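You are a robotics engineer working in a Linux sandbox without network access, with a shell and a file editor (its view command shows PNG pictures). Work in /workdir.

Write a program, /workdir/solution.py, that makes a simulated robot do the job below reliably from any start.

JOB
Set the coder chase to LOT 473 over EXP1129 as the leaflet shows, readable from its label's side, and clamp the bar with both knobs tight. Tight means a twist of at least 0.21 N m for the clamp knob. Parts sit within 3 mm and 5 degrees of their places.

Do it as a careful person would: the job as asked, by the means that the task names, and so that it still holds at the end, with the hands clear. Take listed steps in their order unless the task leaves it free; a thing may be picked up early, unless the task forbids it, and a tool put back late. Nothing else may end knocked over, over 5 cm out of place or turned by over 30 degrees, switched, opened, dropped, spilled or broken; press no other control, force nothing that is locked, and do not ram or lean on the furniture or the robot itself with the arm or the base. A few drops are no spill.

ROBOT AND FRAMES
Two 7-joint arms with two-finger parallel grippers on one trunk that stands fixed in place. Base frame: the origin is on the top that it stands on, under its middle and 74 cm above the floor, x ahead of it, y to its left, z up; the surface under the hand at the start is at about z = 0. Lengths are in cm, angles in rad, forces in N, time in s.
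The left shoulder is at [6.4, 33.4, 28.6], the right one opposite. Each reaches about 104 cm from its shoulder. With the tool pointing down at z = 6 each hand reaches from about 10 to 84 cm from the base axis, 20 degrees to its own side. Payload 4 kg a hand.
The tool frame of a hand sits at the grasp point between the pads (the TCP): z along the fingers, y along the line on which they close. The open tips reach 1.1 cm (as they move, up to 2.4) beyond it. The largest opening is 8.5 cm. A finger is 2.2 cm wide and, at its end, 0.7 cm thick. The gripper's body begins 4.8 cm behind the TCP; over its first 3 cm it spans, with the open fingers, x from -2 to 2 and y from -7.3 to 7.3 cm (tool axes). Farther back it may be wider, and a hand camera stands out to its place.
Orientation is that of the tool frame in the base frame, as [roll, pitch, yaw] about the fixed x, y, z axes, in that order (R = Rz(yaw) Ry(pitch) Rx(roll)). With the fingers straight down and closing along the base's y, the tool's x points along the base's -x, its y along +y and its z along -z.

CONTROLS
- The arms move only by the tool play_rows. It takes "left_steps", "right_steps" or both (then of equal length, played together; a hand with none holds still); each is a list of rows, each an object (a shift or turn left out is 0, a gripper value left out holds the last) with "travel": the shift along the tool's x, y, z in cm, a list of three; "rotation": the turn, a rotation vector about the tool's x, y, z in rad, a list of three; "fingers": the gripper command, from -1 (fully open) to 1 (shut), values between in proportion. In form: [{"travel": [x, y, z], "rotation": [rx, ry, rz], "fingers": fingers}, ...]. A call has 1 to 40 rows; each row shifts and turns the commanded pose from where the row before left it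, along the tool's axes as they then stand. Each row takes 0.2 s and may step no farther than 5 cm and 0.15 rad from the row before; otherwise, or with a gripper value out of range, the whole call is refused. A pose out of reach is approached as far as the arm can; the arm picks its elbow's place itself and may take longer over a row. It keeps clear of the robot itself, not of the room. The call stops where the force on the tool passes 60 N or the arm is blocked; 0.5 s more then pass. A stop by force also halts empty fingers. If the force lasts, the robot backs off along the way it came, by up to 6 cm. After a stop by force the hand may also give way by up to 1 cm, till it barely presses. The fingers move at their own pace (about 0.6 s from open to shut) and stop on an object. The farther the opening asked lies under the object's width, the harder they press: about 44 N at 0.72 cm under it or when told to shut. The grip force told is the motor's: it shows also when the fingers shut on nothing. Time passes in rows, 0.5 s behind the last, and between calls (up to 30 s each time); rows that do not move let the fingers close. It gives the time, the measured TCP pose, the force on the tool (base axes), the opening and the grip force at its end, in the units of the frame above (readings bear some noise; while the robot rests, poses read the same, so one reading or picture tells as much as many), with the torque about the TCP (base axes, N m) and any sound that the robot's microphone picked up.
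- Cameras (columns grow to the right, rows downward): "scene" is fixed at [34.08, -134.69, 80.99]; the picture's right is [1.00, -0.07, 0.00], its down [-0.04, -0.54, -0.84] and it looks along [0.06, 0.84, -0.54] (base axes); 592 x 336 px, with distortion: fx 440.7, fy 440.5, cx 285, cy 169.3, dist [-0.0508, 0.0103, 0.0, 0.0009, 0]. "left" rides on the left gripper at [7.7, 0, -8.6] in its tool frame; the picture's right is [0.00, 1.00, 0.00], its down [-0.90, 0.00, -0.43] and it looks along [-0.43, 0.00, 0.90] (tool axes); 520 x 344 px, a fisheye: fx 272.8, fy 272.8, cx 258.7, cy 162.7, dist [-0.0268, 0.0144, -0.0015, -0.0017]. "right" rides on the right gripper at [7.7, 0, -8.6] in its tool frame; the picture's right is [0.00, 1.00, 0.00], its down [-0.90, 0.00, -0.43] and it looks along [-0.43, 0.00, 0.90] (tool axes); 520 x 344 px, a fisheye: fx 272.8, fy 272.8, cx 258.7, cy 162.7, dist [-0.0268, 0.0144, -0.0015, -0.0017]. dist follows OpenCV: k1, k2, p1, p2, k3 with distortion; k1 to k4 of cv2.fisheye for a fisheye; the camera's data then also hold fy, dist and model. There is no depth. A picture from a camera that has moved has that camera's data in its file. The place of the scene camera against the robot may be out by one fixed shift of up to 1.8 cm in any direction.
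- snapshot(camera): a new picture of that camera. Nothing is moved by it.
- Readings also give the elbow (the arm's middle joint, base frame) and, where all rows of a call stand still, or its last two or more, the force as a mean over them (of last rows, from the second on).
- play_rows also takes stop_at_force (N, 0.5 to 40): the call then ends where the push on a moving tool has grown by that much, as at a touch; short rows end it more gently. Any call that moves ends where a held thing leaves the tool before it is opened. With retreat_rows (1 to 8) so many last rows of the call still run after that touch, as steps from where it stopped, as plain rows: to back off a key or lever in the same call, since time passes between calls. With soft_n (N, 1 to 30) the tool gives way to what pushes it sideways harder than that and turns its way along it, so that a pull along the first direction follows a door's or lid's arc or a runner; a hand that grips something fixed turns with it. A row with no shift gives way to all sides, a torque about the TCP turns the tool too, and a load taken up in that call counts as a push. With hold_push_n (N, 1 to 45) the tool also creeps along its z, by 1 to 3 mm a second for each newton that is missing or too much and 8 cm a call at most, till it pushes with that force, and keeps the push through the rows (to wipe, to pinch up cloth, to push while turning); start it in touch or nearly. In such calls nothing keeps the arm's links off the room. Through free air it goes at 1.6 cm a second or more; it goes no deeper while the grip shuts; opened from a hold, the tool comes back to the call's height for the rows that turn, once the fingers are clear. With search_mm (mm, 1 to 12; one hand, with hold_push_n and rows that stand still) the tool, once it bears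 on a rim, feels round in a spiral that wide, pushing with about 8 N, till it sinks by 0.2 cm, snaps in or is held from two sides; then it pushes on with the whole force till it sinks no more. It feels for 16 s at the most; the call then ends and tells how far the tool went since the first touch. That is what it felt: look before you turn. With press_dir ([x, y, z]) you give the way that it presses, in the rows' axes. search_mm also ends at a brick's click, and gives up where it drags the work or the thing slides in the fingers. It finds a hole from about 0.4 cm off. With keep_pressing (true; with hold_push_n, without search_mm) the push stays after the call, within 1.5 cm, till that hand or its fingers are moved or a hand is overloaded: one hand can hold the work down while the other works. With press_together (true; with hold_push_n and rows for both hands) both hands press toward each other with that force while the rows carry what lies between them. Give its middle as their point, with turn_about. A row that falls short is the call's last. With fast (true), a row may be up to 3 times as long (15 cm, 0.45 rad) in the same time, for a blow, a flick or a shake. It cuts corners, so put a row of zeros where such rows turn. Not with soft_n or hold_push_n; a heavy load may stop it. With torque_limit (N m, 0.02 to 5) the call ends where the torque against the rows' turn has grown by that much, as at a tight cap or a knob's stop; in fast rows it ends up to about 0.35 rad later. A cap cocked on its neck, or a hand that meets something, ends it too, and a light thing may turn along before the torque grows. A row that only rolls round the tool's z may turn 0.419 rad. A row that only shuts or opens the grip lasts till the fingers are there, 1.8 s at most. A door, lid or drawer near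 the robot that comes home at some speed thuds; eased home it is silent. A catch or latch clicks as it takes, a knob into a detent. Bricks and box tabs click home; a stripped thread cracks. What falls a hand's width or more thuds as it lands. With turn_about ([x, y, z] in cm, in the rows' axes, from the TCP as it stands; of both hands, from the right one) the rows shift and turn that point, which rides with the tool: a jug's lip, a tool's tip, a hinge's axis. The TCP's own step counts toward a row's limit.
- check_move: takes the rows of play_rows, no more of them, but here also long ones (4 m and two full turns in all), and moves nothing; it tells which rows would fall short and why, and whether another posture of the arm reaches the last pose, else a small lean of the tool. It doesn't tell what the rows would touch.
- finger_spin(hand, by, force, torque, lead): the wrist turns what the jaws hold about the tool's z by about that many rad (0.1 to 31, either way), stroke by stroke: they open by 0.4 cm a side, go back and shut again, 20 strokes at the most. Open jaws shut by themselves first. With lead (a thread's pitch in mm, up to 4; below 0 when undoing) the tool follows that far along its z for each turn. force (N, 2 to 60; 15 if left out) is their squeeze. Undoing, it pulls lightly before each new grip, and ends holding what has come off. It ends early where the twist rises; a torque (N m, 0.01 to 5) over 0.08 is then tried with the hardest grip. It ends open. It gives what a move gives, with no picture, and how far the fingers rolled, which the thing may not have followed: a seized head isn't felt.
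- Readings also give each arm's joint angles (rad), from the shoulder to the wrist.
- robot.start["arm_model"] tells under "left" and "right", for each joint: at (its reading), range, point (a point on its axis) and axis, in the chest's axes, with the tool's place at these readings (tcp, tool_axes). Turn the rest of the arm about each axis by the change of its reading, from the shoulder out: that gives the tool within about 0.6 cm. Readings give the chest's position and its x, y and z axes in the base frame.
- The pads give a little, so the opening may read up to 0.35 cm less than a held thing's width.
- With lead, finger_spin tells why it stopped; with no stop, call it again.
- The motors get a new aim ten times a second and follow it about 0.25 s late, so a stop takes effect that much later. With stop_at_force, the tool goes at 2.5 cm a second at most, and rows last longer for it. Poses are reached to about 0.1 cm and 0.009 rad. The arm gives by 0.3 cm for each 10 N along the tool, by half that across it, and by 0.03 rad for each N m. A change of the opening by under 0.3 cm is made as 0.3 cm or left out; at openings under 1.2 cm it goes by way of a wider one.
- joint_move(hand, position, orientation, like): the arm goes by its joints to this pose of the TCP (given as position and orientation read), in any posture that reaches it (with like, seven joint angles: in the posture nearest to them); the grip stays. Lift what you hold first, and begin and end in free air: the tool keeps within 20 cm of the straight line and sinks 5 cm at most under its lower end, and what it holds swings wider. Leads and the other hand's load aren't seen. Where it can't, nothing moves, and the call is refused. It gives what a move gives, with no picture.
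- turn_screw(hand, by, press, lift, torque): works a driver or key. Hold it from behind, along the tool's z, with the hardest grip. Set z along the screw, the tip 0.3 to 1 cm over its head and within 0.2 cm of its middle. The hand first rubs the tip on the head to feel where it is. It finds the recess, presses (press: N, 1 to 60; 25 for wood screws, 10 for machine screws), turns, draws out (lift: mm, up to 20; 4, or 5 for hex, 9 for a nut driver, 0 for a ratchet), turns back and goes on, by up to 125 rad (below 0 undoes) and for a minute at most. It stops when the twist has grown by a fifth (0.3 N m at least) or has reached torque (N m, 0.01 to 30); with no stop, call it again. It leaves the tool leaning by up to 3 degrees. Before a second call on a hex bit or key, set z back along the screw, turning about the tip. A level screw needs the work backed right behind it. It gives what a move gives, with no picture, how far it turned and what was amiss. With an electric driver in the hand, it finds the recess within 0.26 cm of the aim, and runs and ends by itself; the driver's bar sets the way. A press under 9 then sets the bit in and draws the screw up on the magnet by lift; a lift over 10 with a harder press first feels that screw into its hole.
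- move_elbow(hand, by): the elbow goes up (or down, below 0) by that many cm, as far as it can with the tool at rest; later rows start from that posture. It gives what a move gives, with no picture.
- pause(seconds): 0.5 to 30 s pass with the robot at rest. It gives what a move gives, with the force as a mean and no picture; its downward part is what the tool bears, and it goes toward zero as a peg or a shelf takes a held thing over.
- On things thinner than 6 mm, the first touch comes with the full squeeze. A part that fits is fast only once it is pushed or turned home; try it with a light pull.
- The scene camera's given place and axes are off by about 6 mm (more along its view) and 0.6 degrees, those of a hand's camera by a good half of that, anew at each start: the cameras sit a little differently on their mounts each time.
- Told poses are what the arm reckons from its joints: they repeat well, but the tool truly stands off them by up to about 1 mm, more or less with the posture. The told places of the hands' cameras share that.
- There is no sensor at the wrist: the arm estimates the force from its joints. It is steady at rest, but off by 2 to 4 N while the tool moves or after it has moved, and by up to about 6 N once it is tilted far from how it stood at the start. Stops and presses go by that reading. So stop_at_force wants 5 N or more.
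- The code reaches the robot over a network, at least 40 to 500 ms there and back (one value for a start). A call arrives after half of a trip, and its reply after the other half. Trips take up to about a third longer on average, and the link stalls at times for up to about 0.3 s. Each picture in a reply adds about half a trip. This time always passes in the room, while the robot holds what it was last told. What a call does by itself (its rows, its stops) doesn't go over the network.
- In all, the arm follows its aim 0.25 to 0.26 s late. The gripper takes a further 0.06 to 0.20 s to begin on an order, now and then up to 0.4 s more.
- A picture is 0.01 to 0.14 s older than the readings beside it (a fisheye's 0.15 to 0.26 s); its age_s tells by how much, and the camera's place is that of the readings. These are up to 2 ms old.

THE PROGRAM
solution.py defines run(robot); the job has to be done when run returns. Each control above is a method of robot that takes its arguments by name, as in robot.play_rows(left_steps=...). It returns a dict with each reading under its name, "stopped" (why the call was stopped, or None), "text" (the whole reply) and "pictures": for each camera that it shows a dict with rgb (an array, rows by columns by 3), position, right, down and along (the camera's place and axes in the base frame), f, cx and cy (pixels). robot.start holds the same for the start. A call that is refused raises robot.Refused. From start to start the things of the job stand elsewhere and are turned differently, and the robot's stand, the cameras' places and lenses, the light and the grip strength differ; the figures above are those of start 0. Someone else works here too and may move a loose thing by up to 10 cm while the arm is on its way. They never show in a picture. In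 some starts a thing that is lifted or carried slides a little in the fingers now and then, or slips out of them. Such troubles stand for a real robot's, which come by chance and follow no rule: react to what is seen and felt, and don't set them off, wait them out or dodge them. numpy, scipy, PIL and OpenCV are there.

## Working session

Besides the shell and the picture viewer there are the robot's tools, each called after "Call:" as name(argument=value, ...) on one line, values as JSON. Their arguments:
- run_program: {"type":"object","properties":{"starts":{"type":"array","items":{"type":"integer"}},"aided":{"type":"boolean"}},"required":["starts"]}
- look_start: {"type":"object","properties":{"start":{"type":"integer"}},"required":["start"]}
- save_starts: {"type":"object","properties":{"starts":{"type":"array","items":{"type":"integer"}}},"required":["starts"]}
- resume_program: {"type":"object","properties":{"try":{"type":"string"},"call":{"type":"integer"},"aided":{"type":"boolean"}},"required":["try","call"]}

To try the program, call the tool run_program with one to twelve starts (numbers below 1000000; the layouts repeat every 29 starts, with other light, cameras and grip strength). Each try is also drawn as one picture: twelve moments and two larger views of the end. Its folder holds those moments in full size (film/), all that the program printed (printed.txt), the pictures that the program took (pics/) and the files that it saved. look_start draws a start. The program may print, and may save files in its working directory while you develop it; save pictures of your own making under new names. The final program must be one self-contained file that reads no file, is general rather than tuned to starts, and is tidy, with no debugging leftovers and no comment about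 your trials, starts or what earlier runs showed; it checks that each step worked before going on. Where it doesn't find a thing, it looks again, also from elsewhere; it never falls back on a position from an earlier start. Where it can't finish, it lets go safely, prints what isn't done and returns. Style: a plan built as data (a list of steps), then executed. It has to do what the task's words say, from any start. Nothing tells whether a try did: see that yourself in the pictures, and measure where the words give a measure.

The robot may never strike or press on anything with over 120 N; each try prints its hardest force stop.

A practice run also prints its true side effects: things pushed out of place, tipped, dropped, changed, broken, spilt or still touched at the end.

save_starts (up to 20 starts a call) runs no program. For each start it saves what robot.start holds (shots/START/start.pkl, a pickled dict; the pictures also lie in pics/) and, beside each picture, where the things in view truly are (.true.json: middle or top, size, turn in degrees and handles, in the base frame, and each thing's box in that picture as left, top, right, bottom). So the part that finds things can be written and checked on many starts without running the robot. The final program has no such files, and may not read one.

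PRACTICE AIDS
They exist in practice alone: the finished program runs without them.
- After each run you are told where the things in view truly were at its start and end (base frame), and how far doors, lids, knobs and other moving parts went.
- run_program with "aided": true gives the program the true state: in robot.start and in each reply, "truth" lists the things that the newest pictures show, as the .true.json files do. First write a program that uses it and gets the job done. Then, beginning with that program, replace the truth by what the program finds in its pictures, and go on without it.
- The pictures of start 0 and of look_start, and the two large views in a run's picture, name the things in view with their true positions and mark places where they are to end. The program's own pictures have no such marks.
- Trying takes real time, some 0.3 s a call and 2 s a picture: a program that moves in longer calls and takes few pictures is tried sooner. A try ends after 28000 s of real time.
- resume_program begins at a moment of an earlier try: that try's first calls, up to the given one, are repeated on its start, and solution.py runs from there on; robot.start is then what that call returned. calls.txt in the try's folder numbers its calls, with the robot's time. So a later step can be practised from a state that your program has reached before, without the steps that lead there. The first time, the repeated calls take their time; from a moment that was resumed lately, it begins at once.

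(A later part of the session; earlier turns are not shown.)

```bash
cd /workdir; cat dev/p5_parts.py
```

```text
# ---------------------------------------------------------------- the parts
# Each part's pose has its origin in the middle of its top face.  The chase's x runs along its rows and its label
# lies toward -y; a block's sign stands upright toward +y.

CHASE_HALF, CHASE_TOP = (12.03, 5.25), 2.7
PITCH, ROW_OFFSET, POCKET_HALF = 2.25, 2.6, (0.76, 0.95)
LABEL_Y, LABEL_HALF = -4.52, (4.44, 0.45)
STUD_X, SHOULDER, STUD_TIP = 10.2, 1.5, 4.0
HEAD_HALF, SHANK_HALF, HEAD_HEIGHT, TYPE_HEIGHT = (1.0, 1.4), (0.75, 0.95), 1.5, 3.8
BAR_HALF, BAR_HEIGHT, BAR_HOLE = (11.8, 1.5), 1.0, 0.4
KNOB_RADIUS, KNOB_HEIGHT, KNOB_BORE = 1.6, 1.9, 0.55

# How the parts rest on a spot of the bench.  A block that is not upright counts as a part of the kind "fallen".
UPRIGHT = {"type": frame((0, 0, TYPE_HEIGHT)), "bar": frame((0, 0, BAR_HEIGHT)), "knob": frame((0, 0, KNOB_HEIGHT))}
LYING = [frame((0, -TYPE_HEIGHT / 2, HEAD_HALF[1]), (math.pi / 2, 0, 0)),
         frame((TYPE_HEIGHT / 2, 0, HEAD_HALF[0]), (0, math.pi / 2, 0))]
ON_ITS_HEAD = frame(rotvec=(math.pi, 0, 0))
POCKETS = [(row, column) for row in (0, 1) for column in range(7)]

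# The white signs, as strokes through points (x, y, x, y, ...) on the top face, in 0.1 mm.  F, 5 and 8 are spare type.
UNDERLINE = (-55, -92, 55, -92)
SIGNS = {
    "L": [(-39, 75, -41, -50, 42, -50)],
    "O": [(-15, 72, -44, 48, -51, -2, -32, -42, 7, -53, 41, -33, 52, 16, 39, 57, 9, 72)],
    "T": [(-51, 71, 51, 71), (0, 71, 0, -53)],
    "E": [(44, 71, -46, 72, -47, -50, 49, -50), (-40, 12, 38, 11)],
    "X": [(-42, 74, 45, -52), (40, 74, -46, -54)],
    "P": [(-44, -54, -47, 71, 18, 70, 44, 56, 45, 20, 20, 1, -40, 0)],
    "F": [(44, 74, -40, 72, -37, -54), (-36, 4, 42, 4)],
    "1": [(-38, 54, 3, 74, 0, -40), (-38, -51, 38, -51)],
    "2": [(-34, 49, -20, 67, 9, 71, 34, 59, 35, 26, -23, -25, -38, -52, 41, -51)],
    "3": [(-35, 51, -16, 70, 23, 67, 37, 45, 17, 11, -4, 10, 15, 11, 41, -20, 27, -48, -13, -52, -38, -31)],
    "4": [(25, -52, 23, 81, -51, -19, 46, -23)],
    "5": [(35, 73, -29, 74, -34, 15, 12, 25, 36, 11, 40, -28, 17, -50, -16, -50, -37, -32)],
    "7": [(-39, 70, 41, 70, -5, -12, -14, -54)],
    "8": [(-21, 19, -39, 57, -23, 78, 10, 82, 35, 65, 24, 22, -19, 21, -40, -13, -28, -37, 0, -50, 30, -40, 43, -10,
           19, 22)],
    "9": [(41, 10, -14, -1, -34, 16, -33, 55, -9, 71, 19, 68, 35, 48, 37, -21, 18, -48, -12, -52, -32, -39)],
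}
STROKE, UNDERLINE_STROKE = 0.148, 0.097


@dataclass(eq=False)
class Part:
    kind: str
    pose: np.ndarray
    sign: str = ""
    match: float = 0.0
    sharpness: float = 0.0
    placed: bool = False
    look: np.ndarray = None

    def __str__(self):
        return "the fallen block" if self.kind == "fallen" else f"the {self.kind} {self.sign}".strip()

    def likes(self, pose):
        """The poses at which it is just as it is at the given one."""
        count = {"type": 1, "fallen": 2, "bar": 2, "knob": 12}[self.kind]
        return [pose @ flat(0, 0, 2 * math.pi * i / count) for i in range(count)]

    def boxes(self):
        """Its shape, in its own axes."""
        own = np.eye(4)
        if self.kind in ("type", "fallen"):
            return [box(own, (-HEAD_HALF[0], -HEAD_HALF[1], -HEAD_HEIGHT), (*HEAD_HALF, 0)),
                    box(own, (-SHANK_HALF[0], -SHANK_HALF[1], -TYPE_HEIGHT), (*SHANK_HALF, -HEAD_HEIGHT))]
        if self.kind == "bar":
            return [box(own, (-BAR_HALF[0], -BAR_HALF[1], -BAR_HEIGHT), (*BAR_HALF, 0))]
        if self.kind == "knob":
            return [box(flat(0, 0, yaw), (-1.4, -0.8, -KNOB_HEIGHT), (1.4, 0.8, 0)) for yaw in (0, 1.05, 2.1)]
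        return [box(own, (-CHASE_HALF[0], -CHASE_HALF[1], -CHASE_TOP), (*CHASE_HALF, -0.02)),
                *(box(own, (x - 0.6, -0.6, 0), (x + 0.6, 0.6, STUD_TIP)) for x in (-STUD_X, STUD_X))]

    def solids(self):
        return [Box(self.pose @ b.pose, b.half) for b in self.boxes()]

    def face(self):
        """Points spread over the middle of its top."""
        return apply(self.pose, lattice(span(0.8, 0.2), span(0.8, 0.2)).reshape(-1, 3))

    def balls(self, pose):
        """Balls (x, y, z, radius) that cover it while it is carried at that pose."""
        if self.kind in ("type", "fallen"):
            balls = np.array([(0, y, -0.8, 1.25) for y in (-0.55, 0.55)] + [(0, 0, -2.7, 1.1)])
        elif self.kind == "bar":
            balls = np.array([(x, y, -0.4, 0.75) for x in span(11.2, 1.4) for y in (-0.85, 0.85)])
        else:
            balls = np.array([(0.7 * math.cos(a), 0.7 * math.sin(a), -0.95, 0.95) for a in span(2.4, 1.2)])
        return np.c_[apply(pose, balls[:, :3]), balls[:, 3]]


def pocket_place(pocket):
    """Where a block's top is when it sits in that pocket, in the chase's axes; row 0 is the upper line."""
    row, column = pocket
    return frame(((column - 3) * PITCH, ROW_OFFSET * (1 - 2 * row), HEAD_HEIGHT))


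# ---------------------------------------------------------------- finding the parts

FACE = lattice(span(1.6, 0.05), span(1.6, 0.05))


def stroke_cover(stroke, half_width):
    points = np.reshape(stroke, (-1, 2)) / 100
    distance = np.min([rod((*a, 0), (*b, 0), half_width).distance(FACE) for a, b in zip(points, points[1:])], axis=0)
    return np.clip(0.5 - distance / 0.05, 0, 1)


SIGN_IMAGES = {sign: np.max([stroke_cover(s, STROKE) for s in strokes] + [stroke_cover(UNDERLINE, UNDERLINE_STROKE)],
                            axis=0).astype(np.float32) for sign, strokes in SIGNS.items()}


def normalised(rows):
    rows = rows - rows.mean(axis=-1, keepdims=True)
    return rows / (np.linalg.norm(rows, axis=-1, keepdims=True) + 1e-6)


def sign_bank():
    """Every sign at every 10 degrees, as rows to be compared with a round patch."""
    disc = np.linalg.norm(FACE[::2, ::2], axis=-1) < 1.32
    names, rows = [], []
    for (sign, image), degrees in itertools.product(SIGN_IMAGES.items(), range(0, 360, 10)):
        turned = cv2.warpAffine(blur(image, 2.6), cv2.getRotationMatrix2D((32, 32), -degrees, 1), image.shape)
        names.append((sign, math.radians(degrees)))
        rows.append(turned[::2, ::2][disc])
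    return disc, names, normalised(np.array(rows))


def face_look(picture, pose, points=FACE):
    """The picture's values at points on a block's top."""
    return picture.exactly(picture.rgb[..., 1], apply(pose, points))


def fit_sign(picture, pose, sign, spread, look=None, starts=((0, 0, 0),), gain=0.0):
    """The pose near the given one at which the sign best matches the picture, and how well it does (up to 1).

    Gloss and shadows on the face don't count.  look is the same face from an earlier picture, if there is one.
    The given pose stays unless another matches better by gain.
    """
    spread = np.array(spread, float)
    used = within(FACE[..., 0], FACE[..., 1], HEAD_HALF[0] - 0.15, HEAD_HALF[1] - 0.2) > 0.5
    used &= np.indices(used.shape).sum(axis=0) % 2 == 0
    seen = picture.sees(apply(pose, FACE[used]))
    if seen.mean() < 0.6:
        return pose, 0.0
    if look is None:
        look = blur(SIGN_IMAGES[sign], 0.6 + 17 * np.linalg.norm(pose[:3, 3] - picture.eye) / picture.focal[0])
    points, look = FACE[used][seen], look[used][seen]
    x, y = points[:, :2].T
    shades = [x ** i * y ** j for i in range(4) for j in range(4 - i)]
    basis = np.linalg.qr(np.array(shades + [look, look * x, look * y]).T)[0]
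    shading, strokes = basis[:, :len(shades)], basis[:, len(shades):]

    def unexplained(values):
        shown = face_look(picture, nudged(pose, values * spread), points)
        shown = normalised(shown - shading @ (shown @ shading))
        return shown - strokes @ (shown @ strokes) * (shown @ look > 0)

    values = best_fit(unexplained, spread, starts, 70)
    stayed, moved = (math.sqrt(max(1 - np.linalg.norm(unexplained(v)) ** 2, 0)) for v in (np.zeros(6), values))
    return (pose, stayed) if stayed > moved - gain else (nudged(pose, values * spread), moved)


def read_block(picture, spot, bank):
    """The standing block whose sign shows at about that spot."""
    disc, names, rows = bank
    patch = picture.at(picture.rgb[..., 1].copy(), lattice(span(2.4, 0.1), span(2.4, 0.1)) + spot)
    strokes = cv2.morphologyEx(patch, cv2.MORPH_TOPHAT, cv2.getStructuringElement(cv2.MORPH_ELLIPSE, (9, 9)))
    windows = np.lib.stride_tricks.sliding_window_view(strokes[3:-3, 3:-3], disc.shape)
    scores = normalised(windows[..., disc]) @ rows.T
    red = np.median(picture.at(picture.blue, lattice(span(0.8, 0.1), span(0.8, 0.1)) + spot)) < -0.5
    scores[..., [sign.isalpha() != red for sign, _ in names]] = -1
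    tried, best = [], Part("type", frame(spot))
    for index in np.argsort(-scores.max(axis=(0, 1)))[:40]:
        sign, yaw = names[index]
        row, column = np.unravel_index(scores[..., index].argmax(), scores.shape[:2])
        if len(tried) == 4 or scores[row, column, index] < 0.5:
            break
        if not any(sign == s and abs(wrap(yaw - y)) < 0.6 for s, y in tried):
            tried.append((sign, yaw))
            start = flat(spot[0] + 0.1 * (column - 5), spot[1] + 0.1 * (row - 5), yaw, spot[2])
            pose, match = fit_sign(picture, start, sign, (0.3, 0.3, 0, 0, 0, 0.2))
            if match > best.match:
                best = Part("type", pose, sign, match, picture.sharpness(spot))
    return best


def area_in_view(picture, z, step, reach=42):
    """A lattice at that height round the point below the camera."""
    return lattice(span(reach, step) + picture.eye[0], span(reach, step) + picture.eye[1], z)


def peaks(values, points, least, gap):
    """The points at which the values are highest within the gap, best first."""
    size = 2 * round(gap / (points[0, 1, 0] - points[0, 0, 0])) + 1
    top = (values >= cv2.dilate(values, np.ones((size, size), np.uint8))) & (values > least)
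    return points[top][np.argsort(-values[top])]


def find_blocks(picture, bank):
    """The standing blocks that a picture shows: a bright spot of fine strokes, not blue, within a darker rim."""
    points = area_in_view(picture, TYPE_HEIGHT, 0.15, min(42, 1.4 * picture.eye[2]))
    light = picture.at(picture.light, points)
    spot = blur(light, 3.0) - blur(light, 6.0)
    strokes = blur(np.maximum(light - blur(light, 2.0), 0), 3.0)
    likely = np.sqrt(np.maximum(spot * strokes, 0)) * (blur(picture.at(picture.blue, points), 3.0) < -0.1)
    spots = peaks(likely * (picture.sharpness(points) > 4.5), points, 0.03, 1.0)
    spots = [spot for spot in spots[:120] if picture.sees(spot + lattice((-1.1, 1.1), (-1.1, 1.1))).all()]
    return [block for block in (read_block(picture, spot, bank) for spot in spots[:40]) if block.match > 0.89]


def cast(points, eye, z=0.0):
    """Where the lines of sight through the points cross that height."""
    return eye + (points - eye) * (eye[2] - z) / (eye[2] - points[..., 2:])


def silhouette(pose, eye, points):
    """What a block at that pose hides from the eye of a lattice of points on the bench."""
    image, step = np.zeros(points.shape[:2], np.float32), points[0, 1, 0] - points[0, 0, 0]
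    for solid in Part("type", pose).solids():
        corners = cast(apply(solid.pose, (solid.half - 0.05) * list(itertools.product((-1, 1), repeat=3))), eye)
        cv2.fillConvexPoly(image, cv2.convexHull(np.int32(16 * (corners - points[0, 0])[:, :2] / step)), 1, shift=4)
    return image


def blot_at(picture, spot, known):
    """A lattice on the bench behind a spot, what the red or black thing there covers of it, and what is seen of it."""
    points = lattice(span(5, 0.0625), span(5, 0.0625)) + cast(spot, picture.eye)
    blue, seen = picture.at(picture.blue, points), picture.sees(points, [solid.grown(0.25) for solid in known])
    value = np.uint8(picture.at(picture.rgb, points)[..., 2])
    dark = 0.5 + (0.58 - value / (cv2.medianBlur(value, 101) + 1.0)) / 0.3
    coloured = blue / np.clip(cv2.erode(blur(blue, 2.0), np.ones((7, 7))), -1.0, -0.33)
    blot = cv2.morphologyEx(np.clip(np.maximum(dark, coloured), 0, 1) * seen, cv2.MORPH_CLOSE, np.ones((11, 11)))
    labels = cv2.connectedComponents(cv2.morphologyEx(np.uint8(blot > 0.5), cv2.MORPH_OPEN, np.ones((7, 7))))[1]
    middle = np.bincount(labels[68:93, 68:93].ravel(), minlength=2)[1:].argmax() + 1
    return points, np.clip(2 * blot * cv2.dilate(np.uint8(labels == middle), np.ones((9, 9))) - 0.5, 0, 1) * seen, seen


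def fit_silhouettes(pictures, spot, known, rests):
    """The block, resting in one of these ways, whose outline best matches what the pictures show at that spot."""
    views = [(picture.eye, *blot_at(picture, spot, known)) for picture in pictures]

    def mismatch(values, rest):
        wrong, whole = 0.0, 1.0
        for eye, points, blot, seen in views:
            cover = silhouette(flat(*values) @ rest, eye, points)
            hidden = 0.15 * (cover * ~seen).sum()
            wrong += np.abs(cover * seen - blot).sum() + hidden
            whole += np.maximum(cover * seen, blot).sum() + hidden
        return wrong / whole

    fits = []
    for rest in rests:
        starts = sorted(((*spot[:2], yaw) for yaw in span(3, 0.25)), key=lambda values: mismatch(values, rest))
        for start in (starts[0], next(start for start in starts if abs(wrap(start[2] - starts[0][2])) > 1.2),
                      np.add(starts[0], (0, 0, math.pi))):
            simplex = start + np.vstack([np.zeros(3), np.diag((0.4, 0.4, 0.2))])
            fit = minimize(mismatch, start, (rest,), "Nelder-Mead", options={"initial_simplex": simplex, "maxfev": 70})
            fits.append(Part("fallen", flat(*fit.x) @ rest, match=1 - fit.fun))
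    D('  silhouette', spot[:2], np.array([fit.match for fit in fits]))  #D
    return max(fits, key=lambda part: part.match)


def find_fallen(picture, known):
    """Where blocks may have fallen: red or black blots of about that shape on the bench, beside the known solids."""
    points = area_in_view(picture, 0, 0.2, min(42, 1.2 * picture.eye[2]))
    dark = (picture.at(picture.blue, points) < -0.1) & (picture.at(picture.light, points) < -0.45)
    dark[dark] = picture.sees(points[dark], [s.grown(0.25) for s in known]) & (picture.sharpness(points[dark]) > 5)
    count, labels = cv2.connectedComponents(cv2.morphologyEx(np.uint8(dark), cv2.MORPH_OPEN, np.ones((4, 4))))
    blots = [points[labels == label] for label in range(1, count)]
    spots = [cast(blot.mean(axis=0), picture.eye, 1.5) for blot in blots if 4 < len(blot) * 0.2 ** 2 < 24]
    return [spot for spot in spots if fit_silhouettes([picture], spot, known, (*LYING, ON_ITS_HEAD)).match > 0.7]


def chase_outlines(filled):
    pockets = [side for pocket in POCKETS if pocket not in filled
               for side in rectangle(*pocket_place(pocket)[:2, 3], 0, *POCKET_HALF)]
    return [Outline.of("light", pockets, 0.4, 0.06), Outline.of("blue", rectangle(0, 0, 0, *CHASE_HALF), 0.8, 0.025, rim=True),
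            Outline.of("blue", rectangle(0, LABEL_Y, 0, *LABEL_HALF, 0.15), 0.6, 0.04, -1)]


def fit_type(picture, pose, filled):
    """The chase's pose as the signs of the type in it show it, or None where too few of them show."""
    starts, places, shown = lattice(span(0.6, 0.2), span(0.6, 0.2)).reshape(-1, 3), [], []
    for pocket, part in filled.items():
        fit, match = fit_sign(picture, pose @ pocket_place(pocket), part.sign, (0.3, 0.3, 0, 0, 0, 0.03), starts=starts)
        if match > 0.88:
            places.append(pocket_place(pocket)[:3, 3])
            shown.append(fit[:3, 3])
    D('  signs', len(shown))  #D
    if len(shown) < 3:
        return None

    def errors(values):
        return np.r_[softened((apply(pose @ flat(*values), places) - shown).ravel() / 0.06, 1.5), values[2] / 0.01]

    return pose @ flat(*least_squares(errors, np.zeros(3)).x)


def find_chase(pictures):
    """The chase by its two rows of dark pockets or heads on a grey plate, and how well it shows (100 is plainly)."""
    points = REACHED + CHASE_TOP * UP

    def dark(picture):
        return np.clip(picture.at(blur(picture.light, 9) - picture.light, points), -0.3, 0.3)

    def grey(picture):
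        return np.abs(picture.at(picture.blue, points) + 0.3) < 0.18

    def plate(x, y, yaw):
        rows, top = within(x, np.abs(y) - ROW_OFFSET, 3.5 * PITCH, POCKET_HALF[1]), within(x, y, *CHASE_HALF)
        around = within(x, y, CHASE_HALF[0] + 1.5, CHASE_HALF[1] + 1.5)
        return 4 * (rows - top * rows.sum() / top.sum()), 0.5 * (2 * top - around - rows)
    plate.radius = 15.5

    layers = [mosaic(pictures, points, feature)[0] for feature in (dark, grey)]
    score, pose = best_matches(layers, plate, points, np.radians(np.arange(0, 180, 2)))[0]
    return label_in_front(pictures, raised(pose, CHASE_TOP)), score


def label_in_front(pictures, pose):
    """The chase's pose, turned half round if its blue label shows on the other side."""
    def blueness(way):
        strip = apply(way, lattice(span(LABEL_HALF[0], 0.2), span(0.8, 0.2) + LABEL_Y))
        return mosaic(pictures, strip, lambda p: np.clip(p.at(p.blue, strip) - 0.08, 0, 0.2))[0].mean()

    return max((pose @ flat(0, 0, yaw) for yaw in (0, math.pi)), key=blueness)


BAR_RIM = Outline.of("blue", rectangle(0, 0, 0, *BAR_HALF), 0.7, 0.02, rim=True)
BAR_EDGES = Outline.of("light", rectangle(0, 0, 0, *BAR_HALF), 0.5, 0.03, 0, rim=True)
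BAR_HOLES = Outline.of("light", circle(-STUD_X, 0, 0, BAR_HOLE) + circle(STUD_X, 0, 0, BAR_HOLE), 1, 0.04)


def find_bar(pictures, chase, also):
    """The bar, a grey strip of its size with the blue top all round it, and how well it shows (100 is plainly)."""
    points = lattice(span(48, 0.5) + chase[0, 3], span(48, 0.5) + chase[1, 3], BAR_HEIGHT)

    def grey(picture):
        shows = (np.abs(picture.at(picture.blue, points) + 0.3) < 0.18) & (picture.at(picture.light, points) > -0.5)
        return 2.0 * shows - 1

    def bench(picture):
        return 2.0 * (np.abs(picture.at(picture.blue, points)) < 0.15) - 1

    def strip(x, y, yaw):
        top = within(x, y, *BAR_HALF)
        return top, 0.8 * (within(x, y, BAR_HALF[0] + 2, BAR_HALF[1] + 2) - within(x, y, *np.add(BAR_HALF, 0.5)))
    strip.radius = 14.5

    layers = [mosaic(pictures, points, feature, also)[0] for feature in (grey, bench)]
    score, pose = best_matches(layers, strip, points, np.radians(np.arange(0, 180, 2)))[0]
    return raised(pose, BAR_HEIGHT), score


def fit_knob(picture, pose, spread, starts):
    """The pose near the given one at which the knob's brass bore best matches the picture, and how well it does."""
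    spread, points = np.array(spread, float), FACE[::2, ::2].reshape(-1, 3)
    points = points[np.linalg.norm(points, axis=1) < 1.05]
    look = normalised(np.clip(np.linalg.norm(points, axis=1) - KNOB_BORE, -0.15, 0.15))

    def unexplained(values):
        return normalised(np.clip(picture.exactly(picture.blue, apply(nudged(pose, values * spread), points)),
                                  -0.3, 0.5)) - look

    values = best_fit(unexplained, spread, starts, 25)
    return nudged(pose, values * spread), 1 - np.linalg.norm(unexplained(values)) ** 2 / 2


def find_knobs(picture, also):
    """The knobs that a picture shows: round spots of a deeper blue than the bench's, with a brass bore."""
    points = area_in_view(picture, KNOB_HEIGHT - 0.4, 0.2, min(42, 1.4 * picture.eye[2]))
    deep = picture.at(picture.blue, points) > 0.25
    starts, knobs = lattice(span(1, 0.2), span(1, 0.2)).reshape(-1, 3), []
    for spot in peaks(blur(deep, 4.0) * (picture.sharpness(points) > 3.5), points, 0.45, 2.0):
        if picture.sees(spot + lattice((-1, 1), (-1, 1)), also).all():
            pose, match = fit_knob(picture, frame((*spot[:2], KNOB_HEIGHT)), (0.3, 0.3, 0, 0, 0, 0), starts)
            knobs.append(Part("knob", pose, "", match, picture.sharpness(spot)))
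    return [knob for knob in knobs if knob.match > 0.6]


def fit_part(picture, part, pose, spread, gain=0.0):
    """The part's pose in a picture from close by, and whether it truly shows there.

    spread says how far the given pose may be off along and about the part's own axes.
    """
    steps = [span(2.5 * s, 0.15) if s > 0.12 else [0] for s in spread[:3]]
    starts = list(itertools.product(*steps))
    if part.kind == "fallen":
        return pose, True
    if part.kind == "type":
        pose, match = fit_sign(picture, pose, part.sign, spread, part.look, starts, gain)
    elif part.kind == "knob":
        pose, match = fit_knob(picture, pose, spread, starts)
    else:
        reaches = [reach for reach in (1.2, 0.6, 0.3, 0.15) if reach <= 2 * max(spread[1], spread[2] / 2, 0.15)]
        pose, met = fit_outlines([picture], pose, [BAR_RIM, BAR_EDGES, BAR_HOLES], spread, reaches)
        D('  bar met', met)  #D
        match = max(met[:2]) * (met[2] > 0.15)
    D('  fit', part.kind, part.sign, match)  #D
    return pose, match > {"type": 0.85, "knob": 0.8, "bar": 0.5}[part.kind]
```

```bash
cd /workdir; cat dev/p6_hand.py dev/p7_cell.py
```

```text
# ---------------------------------------------------------------- moving a hand

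TRAVEL_FLOOR, HOVER = 7.4, 8.0
LONGEST_HOP = np.array([0.8] * 6 + [2.0])
NO_BALLS = np.zeros((0, 4))


def finger_command(opening):
    return float(np.clip(1 - 2 * opening / FULL_OPENING, -1, 1))


def rows_along(start, tools, pace):
    """Rows from the start through poses that lie close together; pace is the share of the longest allowed step."""
    def size(a, b):
        return max(np.divide(apart(a, b), (4.6, 0.14))) / pace

    rows, at = [], start
    for tool, later in zip(tools, [*tools[1:], None]):
        if later is None or size(at, later) > 1:
            count = math.ceil(size(at, tool) + 1e-9)
            stops = [at] + [between(at, tool, (i + 1) / count) for i in range(count)]
            rows += [{"travel": step[:3, 3].tolist(), "rotation": turn_vector(step[:3, :3]).tolist()}
                     for step in (inverse(a) @ b for a, b in zip(stops, stops[1:]))]
            at = tool
    return rows


def way_out(tool, rise=0.0):
    """Poses from a grip up to where the hand may travel: straight up by rise, then back along the fingers."""
    back = (HOVER - rise) / max(-tool[2, 2], 0.5)
    return np.array([raised(tool, z) for z in np.arange(0, rise, 0.75)]
                    + [raised(tool, rise) @ frame((0, 0, -z)) for z in np.linspace(0, back, 9)])


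def way_between(postures, free):
    """A short way from the first posture to the second, by way of the others, along legs for which free holds."""
    costs = np.linalg.norm((postures[:, None] - postures) * (LEVERS + 20), axis=-1)
    queue, done = [(0, 0, 0, [])], set()
    for _ in range(2500):
        while queue and queue[0][2] in done:
            heapq.heappop(queue)
        if not queue:
            break
        _, cost, node, path = heapq.heappop(queue)
        if not path or free(postures[path[-1]], postures[node]):
            if node == 1:
                return postures[path + [node]]
            done.add(node)
            for n in set(range(len(postures))) - done:
                total = cost + costs[node, n] + 5
                heapq.heappush(queue, (total + (2 if path else 1) * costs[n, 1], total, n, path + [node]))
    return None


class Hand:
    """One arm with its gripper, its camera and the part that it holds."""

    def __init__(self, cell, name):
        self.cell, self.name, self.robot = cell, name, cell.robot
        self.arm = Arm(name, cell.robot.start)
        camera = Picture(cell.robot.start["pictures"][name], [])
        self.camera, self.pictures_taken = inverse(self.tool) @ camera.told, 1
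        self.mount, self.calibrated = np.eye(4), False
        self.tint, self.last_picture = None, camera
        self.rest, self.failures = None, []
        self.berth, self.load, self.held_at = None, None, None

    def reading(self, key):
        return np.array(self.cell.readings[f"{self.name}_{key}"], float)

    @property
    def other(self):
        return next(hand for hand in self.cell.hands if hand is not self)

    @property
    def tool(self):
        return frame(self.reading("position"), Rotation.from_euler("xyz", self.reading("orientation")).as_rotvec())

    @property
    def opening(self):
        return float(self.reading("gripper_width"))

    def solids(self, tool=None):
        """The arm and hand as they stand, or as they would with the tool at that pose."""
        elbow = self.reading("elbow") if tool is None else self.arm.links(self.arm.posture(tool[None]))[1][0]
        tool = self.tool if tool is None else tool
        return self.arm.solids(tool, elbow) + [box(tool, (-2.2, -7.3, -10), (2.2, 7.3, 2)),
                                               box(tool, (-6.5, -5, -19), (10, 5, -8))]

    def blockers(self, tool, opening):
        """What hides things from the hand's own camera."""
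        return [*self.cell.fixtures, *self.arm.column(), *self.other.arm.column(), *finger_boxes(tool, opening)]

    def slack(self, poses, opening, load=NO_BALLS, among=None, other=None):
        """How much room each tool pose, or posture, has to spare; below zero it is too close or out of reach.

        A travelling hand stays above all that is low.  One that works among low solids keeps clear of each.
        Unless its solids are given, the other arm is taken to rest.
        """
        postures = self.arm.posture(poses) if poses.ndim == 3 else poses
        tools, elbows, wrists = self.arm.links(postures)
        balls = np.vstack([hand_balls(opening), load])
        centres = tools[:, None, :3, 3] + balls[:, :3] @ tools[:, :3, :3].transpose(0, 2, 1)
        links, link_radii = self.arm.link_balls(elbows, wrists)
        own = len(balls) - len(load)
        margin = 1.0 if among is None else 0.0
        gaps = [20 * self.arm.room(postures)]
        gaps += [(solid.distance(centres) - balls[:, 3]).min(axis=1) - 1 - margin for solid in self.arm.column()]
        other = self.other.solids(self.other.rest) if other is None else other
        for solid, keep in [(s, 0.8) for s in self.cell.fixtures + other[:2]] + [(s, 2.0) for s in other[2:]]:
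            gaps.append((solid.distance(centres) - balls[:, 3]).min(axis=1) - keep - margin)
            gaps.append((solid.distance(links) - link_radii).min(axis=1) - keep + 0.3)
        if among is None:
            gaps.append((centres[..., 2] - balls[:, 3]).min(axis=1) - TRAVEL_FLOOR)
        else:
            gaps.append((centres[:, :own, 2] - balls[:own, 3]).min(axis=1) - 0.1)
            gaps += [(solid.distance(centres) - balls[:, 3]).min(axis=1) - 0.25 for solid in among]
        return np.min(gaps, axis=0)

    def shunned(self, tool):
        """What speaks against a pose because the hand has failed to get to one like it."""
        return 4.0 * sum(max(np.divide(apart(tool, failed), (3, 0.1))) < 1 for failed in self.failures)

    def load_balls(self):
        return NO_BALLS if self.load is None else self.load.balls(self.held_at)

    def route(self, goal, opening):
        """A short way to the goal through free air, as the postures between which the joints go straight."""
        other, load = self.other.solids(), self.load_balls()

        def slack(postures):
            return self.slack(postures, opening, load, other=other)

        ends = np.array([self.reading("joint angles"), self.arm.posture(goal[None])[0]])
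        least = min(slack(ends).min(), 0) - 0.15
        if slack(sweep(*ends)).min() > least:
            return ends
        dice = np.random.default_rng(len(self.failures))
        a, b = self.arm.polar(self.tool), self.arm.polar(goal)
        for wide in (1, 1.5, 2):
            near = a + (b - a) * np.clip(dice.uniform(-1, 2, (400, 6)), 0, 1) + (0, 0, 4 * wide, 0, 0, 0)
            near += dice.normal(0, wide, near.shape) * (0.3, 8, 8, 0.8, 0.1, 0.1) * dice.random((400, 1))
            far = dice.uniform((-2.6, 20, 16, -2.8, 0, 0), (2.6, 60, 46, 2.8, 0, 0), (150, 6))
            nodes = self.arm.posture(self.arm.from_polar(np.vstack([near, far])))
            way = way_between(np.vstack([ends, nodes[slack(nodes) > 0.3]]),
                              lambda *leg: slack(sweep(*leg)).min() > least)
            if way is not None:
                return way
        raise Trouble(f"no free way for the {self.name} hand")

    def call(self, control, **arguments):
        try:
            self.cell.readings = reply = getattr(self.robot, control)(**arguments)
        except self.robot.Refused as refusal:
            raise Declined(f"{control} was refused: {refusal}") from refusal
        if self.load is not None:
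            self.load.pose = self.tool @ self.held_at
            if self.opening < self.berth.grip.width - 0.7:
                part, self.load = self.load, None
                self.cell.forget(part)
                raise Trouble(f"{part} slipped out of the fingers")
        return reply

    def play(self, rows, **options):
        return self.call("play_rows", **{f"{self.name}_steps": rows}, **options)

    def follow(self, tools, pace=1.0, opening=None):
        """Moves through poses in free air, after the robot has confirmed that it reaches them."""
        tools = list(tools)
        while tools:
            count = len(tools)
            while len(rows_along(self.tool, tools[:count], pace)) > 38:
                count = count * 3 // 4
            rows, tools = rows_along(self.tool, tools[:count], pace) + [{}], tools[count:]
            verdict = self.robot.check_move(**{f"{self.name}_steps": rows})["text"]
            if "fall short" in verdict:
                raise Trouble(verdict)
            if opening is not None:
                rows[0]["fingers"] = finger_command(opening)
            stopped = self.play(rows)["stopped"]
            if stopped:
                raise Trouble(f"the {self.name} hand was stopped: {stopped}")

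    def feel(self, tools, force=8.0):
        """Moves slowly through poses; tells whether it got to the last without touching anything."""
        stopped = self.play(rows_along(self.tool, list(tools), 0.25) + [{}], stop_at_force=force)["stopped"]
        D('feel', six(inverse(tools[-1]) @ self.tool), self.reading("contact_force"))  #D
        return not stopped and apart(self.tool, tools[-1])[0] < 0.45

    def hop(self, posture):
        """Goes by its joints to a posture near by or, where the robot declines that, by rows along the same way."""
        tools = self.arm.links(sweep(self.reading("joint angles"), posture))[0]
        orientation = Rotation.from_matrix(tools[-1, :3, :3]).as_euler("xyz")
        try:
            stopped = self.call("joint_move", hand=self.name, position=tools[-1, :3, 3].tolist(),
                                orientation=orientation.tolist(), like=posture.tolist())["stopped"]
        except Declined:
            return self.follow(tools[1:])
        if np.abs(posture - self.reading("joint angles")).max() > 0.3: D('posture', self.name, posture, self.reading("joint angles"))  #D
        if stopped:
            raise Trouble(f"the {self.name} hand was stopped: {stopped}")

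    def travel(self, goal, opening=None):
        """Goes to a pose above the parts, with the other arm out of the way."""
        if self.rest is not goal:
            self.other.withdraw()
            self.cell.busy = self
        if opening is not None and abs(opening - self.opening) > 0.2:
            self.set_fingers(opening)
        try:
            route = self.route(goal, self.opening)
            for a, b in zip(route, route[1:]):
                for posture in np.linspace(a, b, math.ceil(np.abs((b - a) / LONGEST_HOP).max() + 1e-9) + 1)[1:]:
                    self.hop(posture)
        except Trouble:
            self.failures.append(goal)
            raise

    def withdraw(self):
        if self.rest is not None and max(np.divide(apart(self.tool, self.rest), (2, 0.2))) > 1:
            self.travel(self.rest)

    def set_fingers(self, opening):
        self.play([{"fingers": finger_command(opening)}])

    def leave(self):
        """Goes up from its berth, the way that has room, to where it may travel."""
        top = self.berth.way_in()[0][2, 3]
        if self.tool[2, 3] < top - 0.5:
            way = way_out(self.tool, self.berth.rise)
            self.follow(way[1:max(np.count_nonzero(way[:, 2, 3] < top + 0.3), 2)], 0.5)

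    def let_go(self):
        self.load = None
        self.set_fingers(self.berth.opening)
        self.leave()

    def picture(self):
        """A new picture.  The camera's place on the tool is kept as a mean, since the readings bear some noise."""
        data = self.robot.snapshot(camera=self.name)["pictures"][self.name]
        blockers = self.blockers(self.tool, self.opening) + self.other.solids() + self.solids()[2:4]
        self.last_picture = picture = Picture(data, blockers, self.tint)
        self.pictures_taken += 1
        self.camera = between(self.camera, inverse(self.tool) @ picture.told, 1 / self.pictures_taken)
        picture.pose = picture.told @ self.mount
        picture.tool = picture.told @ inverse(self.camera)
        return picture

    def preview(self, tool, opening):
        """A stand-in for the picture from that pose, to tell what it would show."""
        picture = copy.copy(self.last_picture)
        picture.pose, picture.blockers = tool @ self.camera, self.blockers(tool, opening)
        return picture


# ---------------------------------------------------------------- knowing where things are

NEEDED = collections.Counter([*"LOT473EXP1129", "bar", "knob", "knob"])
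READABLE = 6.5


def aimed(spot, yaw, lean, distance, camera):
    """The tool pose that shows the spot above the fingers, at that distance from the camera."""
    tool = pointing_down(0, 0, 0, yaw, lean)
    return shifted(tool, spot - apply(tool @ camera, np.array([0, -0.15, 0.99]) * distance))


class Cell:
    """The robot and what it knows of the bench."""

    def __init__(self, robot):
        self.robot, self.readings = robot, robot.start
        self.fixtures, self.trays, self.parts, self.pictures = list(MAST), [], [], []
        self.leaflet, self.top, self.chase = None, None, Part("chase", np.eye(4))
        self.filled, self.last_seen, self.busy = {}, {}, None
        self.bank = sign_bank()
        self.hands = [Hand(self, name) for name in ("left", "right")]

    def loose(self):
        return [p for p in self.parts if not p.placed and p is not self.chase
                and all(p is not hand.load for hand in self.hands)]

    def low_solids(self, near, without=(), reach=26):
        """The solids of the trays and parts round a pose."""
        solids = self.trays + [solid for part in self.parts if part not in without for solid in part.solids()]
        return [solid for solid in solids if solid.distance(near[:3, 3]) < reach]

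    def scene_picture(self, data):
        return Picture(data, self.fixtures + [solid for hand in self.hands for solid in hand.solids()])

    def look_round(self):
        """Both hands draw in, rise and turn; that shows the leaflet, the wall, the trays and the bench's top."""
        pictures = self.pictures or [self.scene_picture(self.robot.start["pictures"]["scene"])]
        height, spin = (46, 1.1) if len(pictures) // 7 % 2 else (38, 2.1)
        for hand in self.hands:
            bearing, _, _, now = hand.arm.polar(hand.tool)[:4]
            tools = hand.arm.from_polar(np.array([(bearing, 33, height, angle, 0, 0)
                                                  for angle in (now, math.copysign(spin, now))]))
            hand.follow(tools[:1])
            hand.hop(hand.arm.posture(tools)[1])
        pictures.append(self.scene_picture(self.robot.snapshot(camera="scene")["pictures"]["scene"]))
        for hand in self.hands:
            own, step = [hand.picture()], frame(rotvec=hand.arm.polar(hand.tool)[3] * UP)
            for _ in range(2):
                hand.follow([hand.tool @ step])
                own.append(hand.picture())
            hand.tint = np.median([picture.tint for picture in own])
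            pictures += own
        self.pictures, self.leaflet = pictures, find_leaflet(pictures)
        if self.leaflet is None:
            raise Trouble("the leaflet is not in sight")
        for picture in pictures:
            picture.blockers += leaflet_solids(self.leaflet)
        wall = find_wall(pictures, self.leaflet)
        self.fixtures = MAST + leaflet_solids(self.leaflet) + [box(wall, (-200, 0, -10), (200, 50, 200))]
        half = np.array([*TRAY_HALF, 0]) + 0.4
        self.trays = [box(tray, -half, (*half[:2], TRAY_TOP)) for tray in find_trays(pictures)]
        self.top = mosaic(pictures, REACHED, lambda p: bench_shows(p, REACHED))[0] > 0.5
        self.choose_rests()

    def choose_rests(self):
        """Each arm rests high up and swung away from the other one as far as the wall lets it."""
        for hand in self.hands:
            tools = hand.arm.from_polar(np.array([(bearing, 41, 41, 0, 0, 0) for bearing in span(1.2, 0.05)]))
            room = hand.slack(tools, FULL_OPENING, other=[])
            clear = np.linalg.norm(tools[:, :3, 3] - hand.other.arm.shoulder, axis=1)
            hand.rest = tools[np.argmax(50 * np.minimum(room, 2) + clear)]

    def view(self, targets, weights, spots, distance, hands=None, avoid=()):
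        """Takes a picture from where a hand sees most of the targets sharply; avoid lists yaws already used."""
        sharp = 0.7 * self.hands[0].last_picture.focal[0] / distance
        options = []
        for hand in hands or self.hands:
            views = list(itertools.product(spots, np.arange(0, 2 * math.pi, math.pi / 8), (0.0, 0.3, 0.7, -0.35)))
            tools = np.array([aimed(*view, distance, hand.camera) for view in views])
            postures = hand.arm.posture(tools)
            moves = np.linalg.norm((postures - hand.reading("joint angles")) * (50, 50, 30, 40, 20, 20, 25), axis=1)
            free = hand.slack(postures, hand.opening, hand.load_balls()) > 0.5
            for (_, yaw, lean), tool, move in itertools.compress(zip(views, tools, moves), free):
                picture = hand.preview(tool, hand.opening)
                gain = weights @ (picture.sees(targets) * np.clip(picture.sharpness(targets) / sharp, 0, 1) ** 4)
                effort = move + 150 * abs(lean - 0.1)
                fresh = min([abs(wrap(yaw - used)) for used in avoid] + [2.0]) / 2
                options.append((gain * fresh / (1 + effort / 400), hand, tool))
        for worth, hand, tool in sorted(options, key=lambda option: -option[0])[:12]:
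            with contextlib.suppress(Trouble):
                if worth > 0:
                    hand.travel(tool)
                    return hand.picture()
        raise Trouble("no camera gets a view")

    def forget(self, part):
        """The part is not where it was thought to be; older pictures would mislead the search for it."""
        D('forget', str(part), xyy(part.pose))  #D
        if part in self.parts:
            self.parts.remove(part)
        self.last_seen[part.sign or part.kind], self.pictures = part.pose, []

    def take_in(self, picture):
        """Notes and returns the blocks and knobs that a picture shows; forgets parts where it shows the bare bench."""
        fixed = self.trays + [solid for part in self.parts if part not in self.loose() for solid in part.solids()]
        for part in self.loose():
            face = part.face()
            if (picture.sharpness(face).min() > 5 and picture.sees(face, fixed).all()
                    and bench_shows(picture, face).all() and np.ptp(picture.at(picture.light, face)) < 0.25):
                self.forget(part)
        shown = []
        for seen in find_blocks(picture, self.bank) + find_knobs(picture, fixed):
            foot = seen.pose[:3, 3] * (1, 1, 0.6)
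            if any(tray.distance(foot) < 0 for tray in self.trays):
                seen.sign = "spare"
            elif any(solid.distance(foot) < 0.4 for solid in fixed + self.fixtures):
                continue
            same = [p for p in self.loose() if p.kind == seen.kind and apart(p.pose, seen.pose)[0] < 1.9]
            if not same:
                D('new', seen.kind, seen.sign, xyy(seen.pose), seen.match, seen.sharpness)  #D
                self.parts.append(seen)
            elif same[0] not in shown and seen.sharpness > min(same[0].sharpness, READABLE):
                seen.pose = min(seen.likes(seen.pose), key=lambda pose: apart(pose, same[0].pose)[1])
                vars(same[0]).update(vars(seen))
            shown += same[:1] or [seen]
        return shown

    def lacking(self):
        return NEEDED - collections.Counter(part.sign or part.kind for part in self.parts)

    def spot_plates(self):
        """Tells the chase and the bar, where they are not known, from all the latest pictures together."""
        if self.pictures and self.chase not in self.parts:
            pose, score = find_chase(self.pictures)
            D('chase', xyy(pose), score)  #D
            if score > 70:
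                self.move_chase(pose)
                self.parts = [part for part in self.parts if part.placed
                              or self.chase.solids()[0].distance(part.pose[:3, 3] * (1, 1, 0)) > 0] + [self.chase]
        if self.pictures and self.chase in self.parts and self.lacking()["bar"]:
            pose, score = find_bar(self.pictures, self.chase.pose, self.chase.solids() + self.trays)
            D('bar', xyy(pose), score)  #D
            if score > 90:
                self.parts.append(Part("bar", pose))

    def search(self, found, near=None):
        """Looks over the bench from close by, from a spot outward, until found() gives something; returns that."""
        points = apply(self.leaflet, lattice(span(57, 3), np.arange(-57, 12, 3), TYPE_HEIGHT)).reshape(-1, 3)
        points = points[np.all([solid.distance(points) > 1 for solid in self.fixtures + self.trays], axis=0)]
        centre = apply(self.leaflet, (0, -20, 0)) if near is None else near[:3, 3]
        away = np.linalg.norm(points - centre, axis=1)
        weights = 1 / (1 + (away / (40 if near is None else 12)) ** 4)
        on_top = cv2.morphologyEx(self.top.astype(np.uint8), cv2.MORPH_CLOSE, np.ones((41, 41), np.uint8))
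        weights *= 0.05 + on_top[lattice_index(REACHED, points)]
        crowd = np.exp(-(np.linalg.norm(points[:, None] - points, axis=-1) / 10) ** 2)
        for _ in range(24):
            self.spot_plates()
            result = found()
            if result:
                return result
            order = np.argsort(-crowd @ weights)
            try:
                picture = self.view(points, weights, points[order[[0, 6]]], 30)
            except Trouble:
                weights *= 1 - crowd[order[0]]
                continue
            self.pictures = self.pictures[-20:] + [picture]
            if self.chase in self.parts:
                self.take_in(picture)
            weights *= np.where(picture.sees(points) & (picture.sharpness(points) > READABLE), 0.03,
                                1 - 0.4 * crowd[order[0]])
        return found()

    def on_chase(self):
        """What stands up from the chase, in the chase's axes."""
        return self.chase.boxes()[1:] + [Box(inverse(self.chase.pose) @ solid.pose, solid.half)
                                         for part in self.parts if part.placed for solid in part.solids()]

    def fit_chase(self, picture):
        """Corrects the chase's pose, and that of what is set in it, from a picture taken above it."""
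        pose, met = fit_outlines([picture], self.chase.pose, chase_outlines(self.filled),
                                 (0.3, 0.3, 0.02, 0.001, 0.001, 0.02), (0.5, 0.25, 0.15), self.on_chase())
        D('chase fit', six(inverse(self.chase.pose) @ pose), met)  #D
        if met[:2].sum() < (1.1 if len(self.filled) < 8 else 0.55):
            self.forget(self.chase)
            raise Trouble("the chase is not where it was")
        self.move_chase(pose)

    def move_chase(self, pose):
        for part in self.parts:
            if part.placed:
                part.pose = pose @ inverse(self.chase.pose) @ part.pose
        self.chase.pose = pose

    def calibrate(self, hand):
        """Finds how the hand's camera truly sits on its mount, from pictures of the chase from all round."""
        targets = apply(self.chase.pose, lattice(span(12, 2), span(5, 2.5))).reshape(-1, 3)
        pictures = []
        for x, distance in ((-4, 27), (4, 27), (0, 21), (0, 24)):
            used = [yaw_of(picture.tool) for picture in pictures]
            pictures.append(self.view(targets, np.ones(len(targets)), apply(self.chase.pose, [(x, 0, 0)]), distance,
                                      [hand], used))
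        pose = flat(*self.chase.pose[:2, 3], yaw_of(self.chase.pose), CHASE_TOP)
        pose = pose if self.filled else label_in_front(pictures, pose)
        mount, pose, met = fit_mount(pictures, pose, chase_outlines(self.filled), self.on_chase())
        D('mount', hand.name, six(mount), six(pose), met)  #D
        if met < 0.5:
            self.forget(self.chase)
            raise Trouble("the chase is not where it was")
        hand.mount, hand.calibrated = mount, True
        self.move_chase(pose)
```

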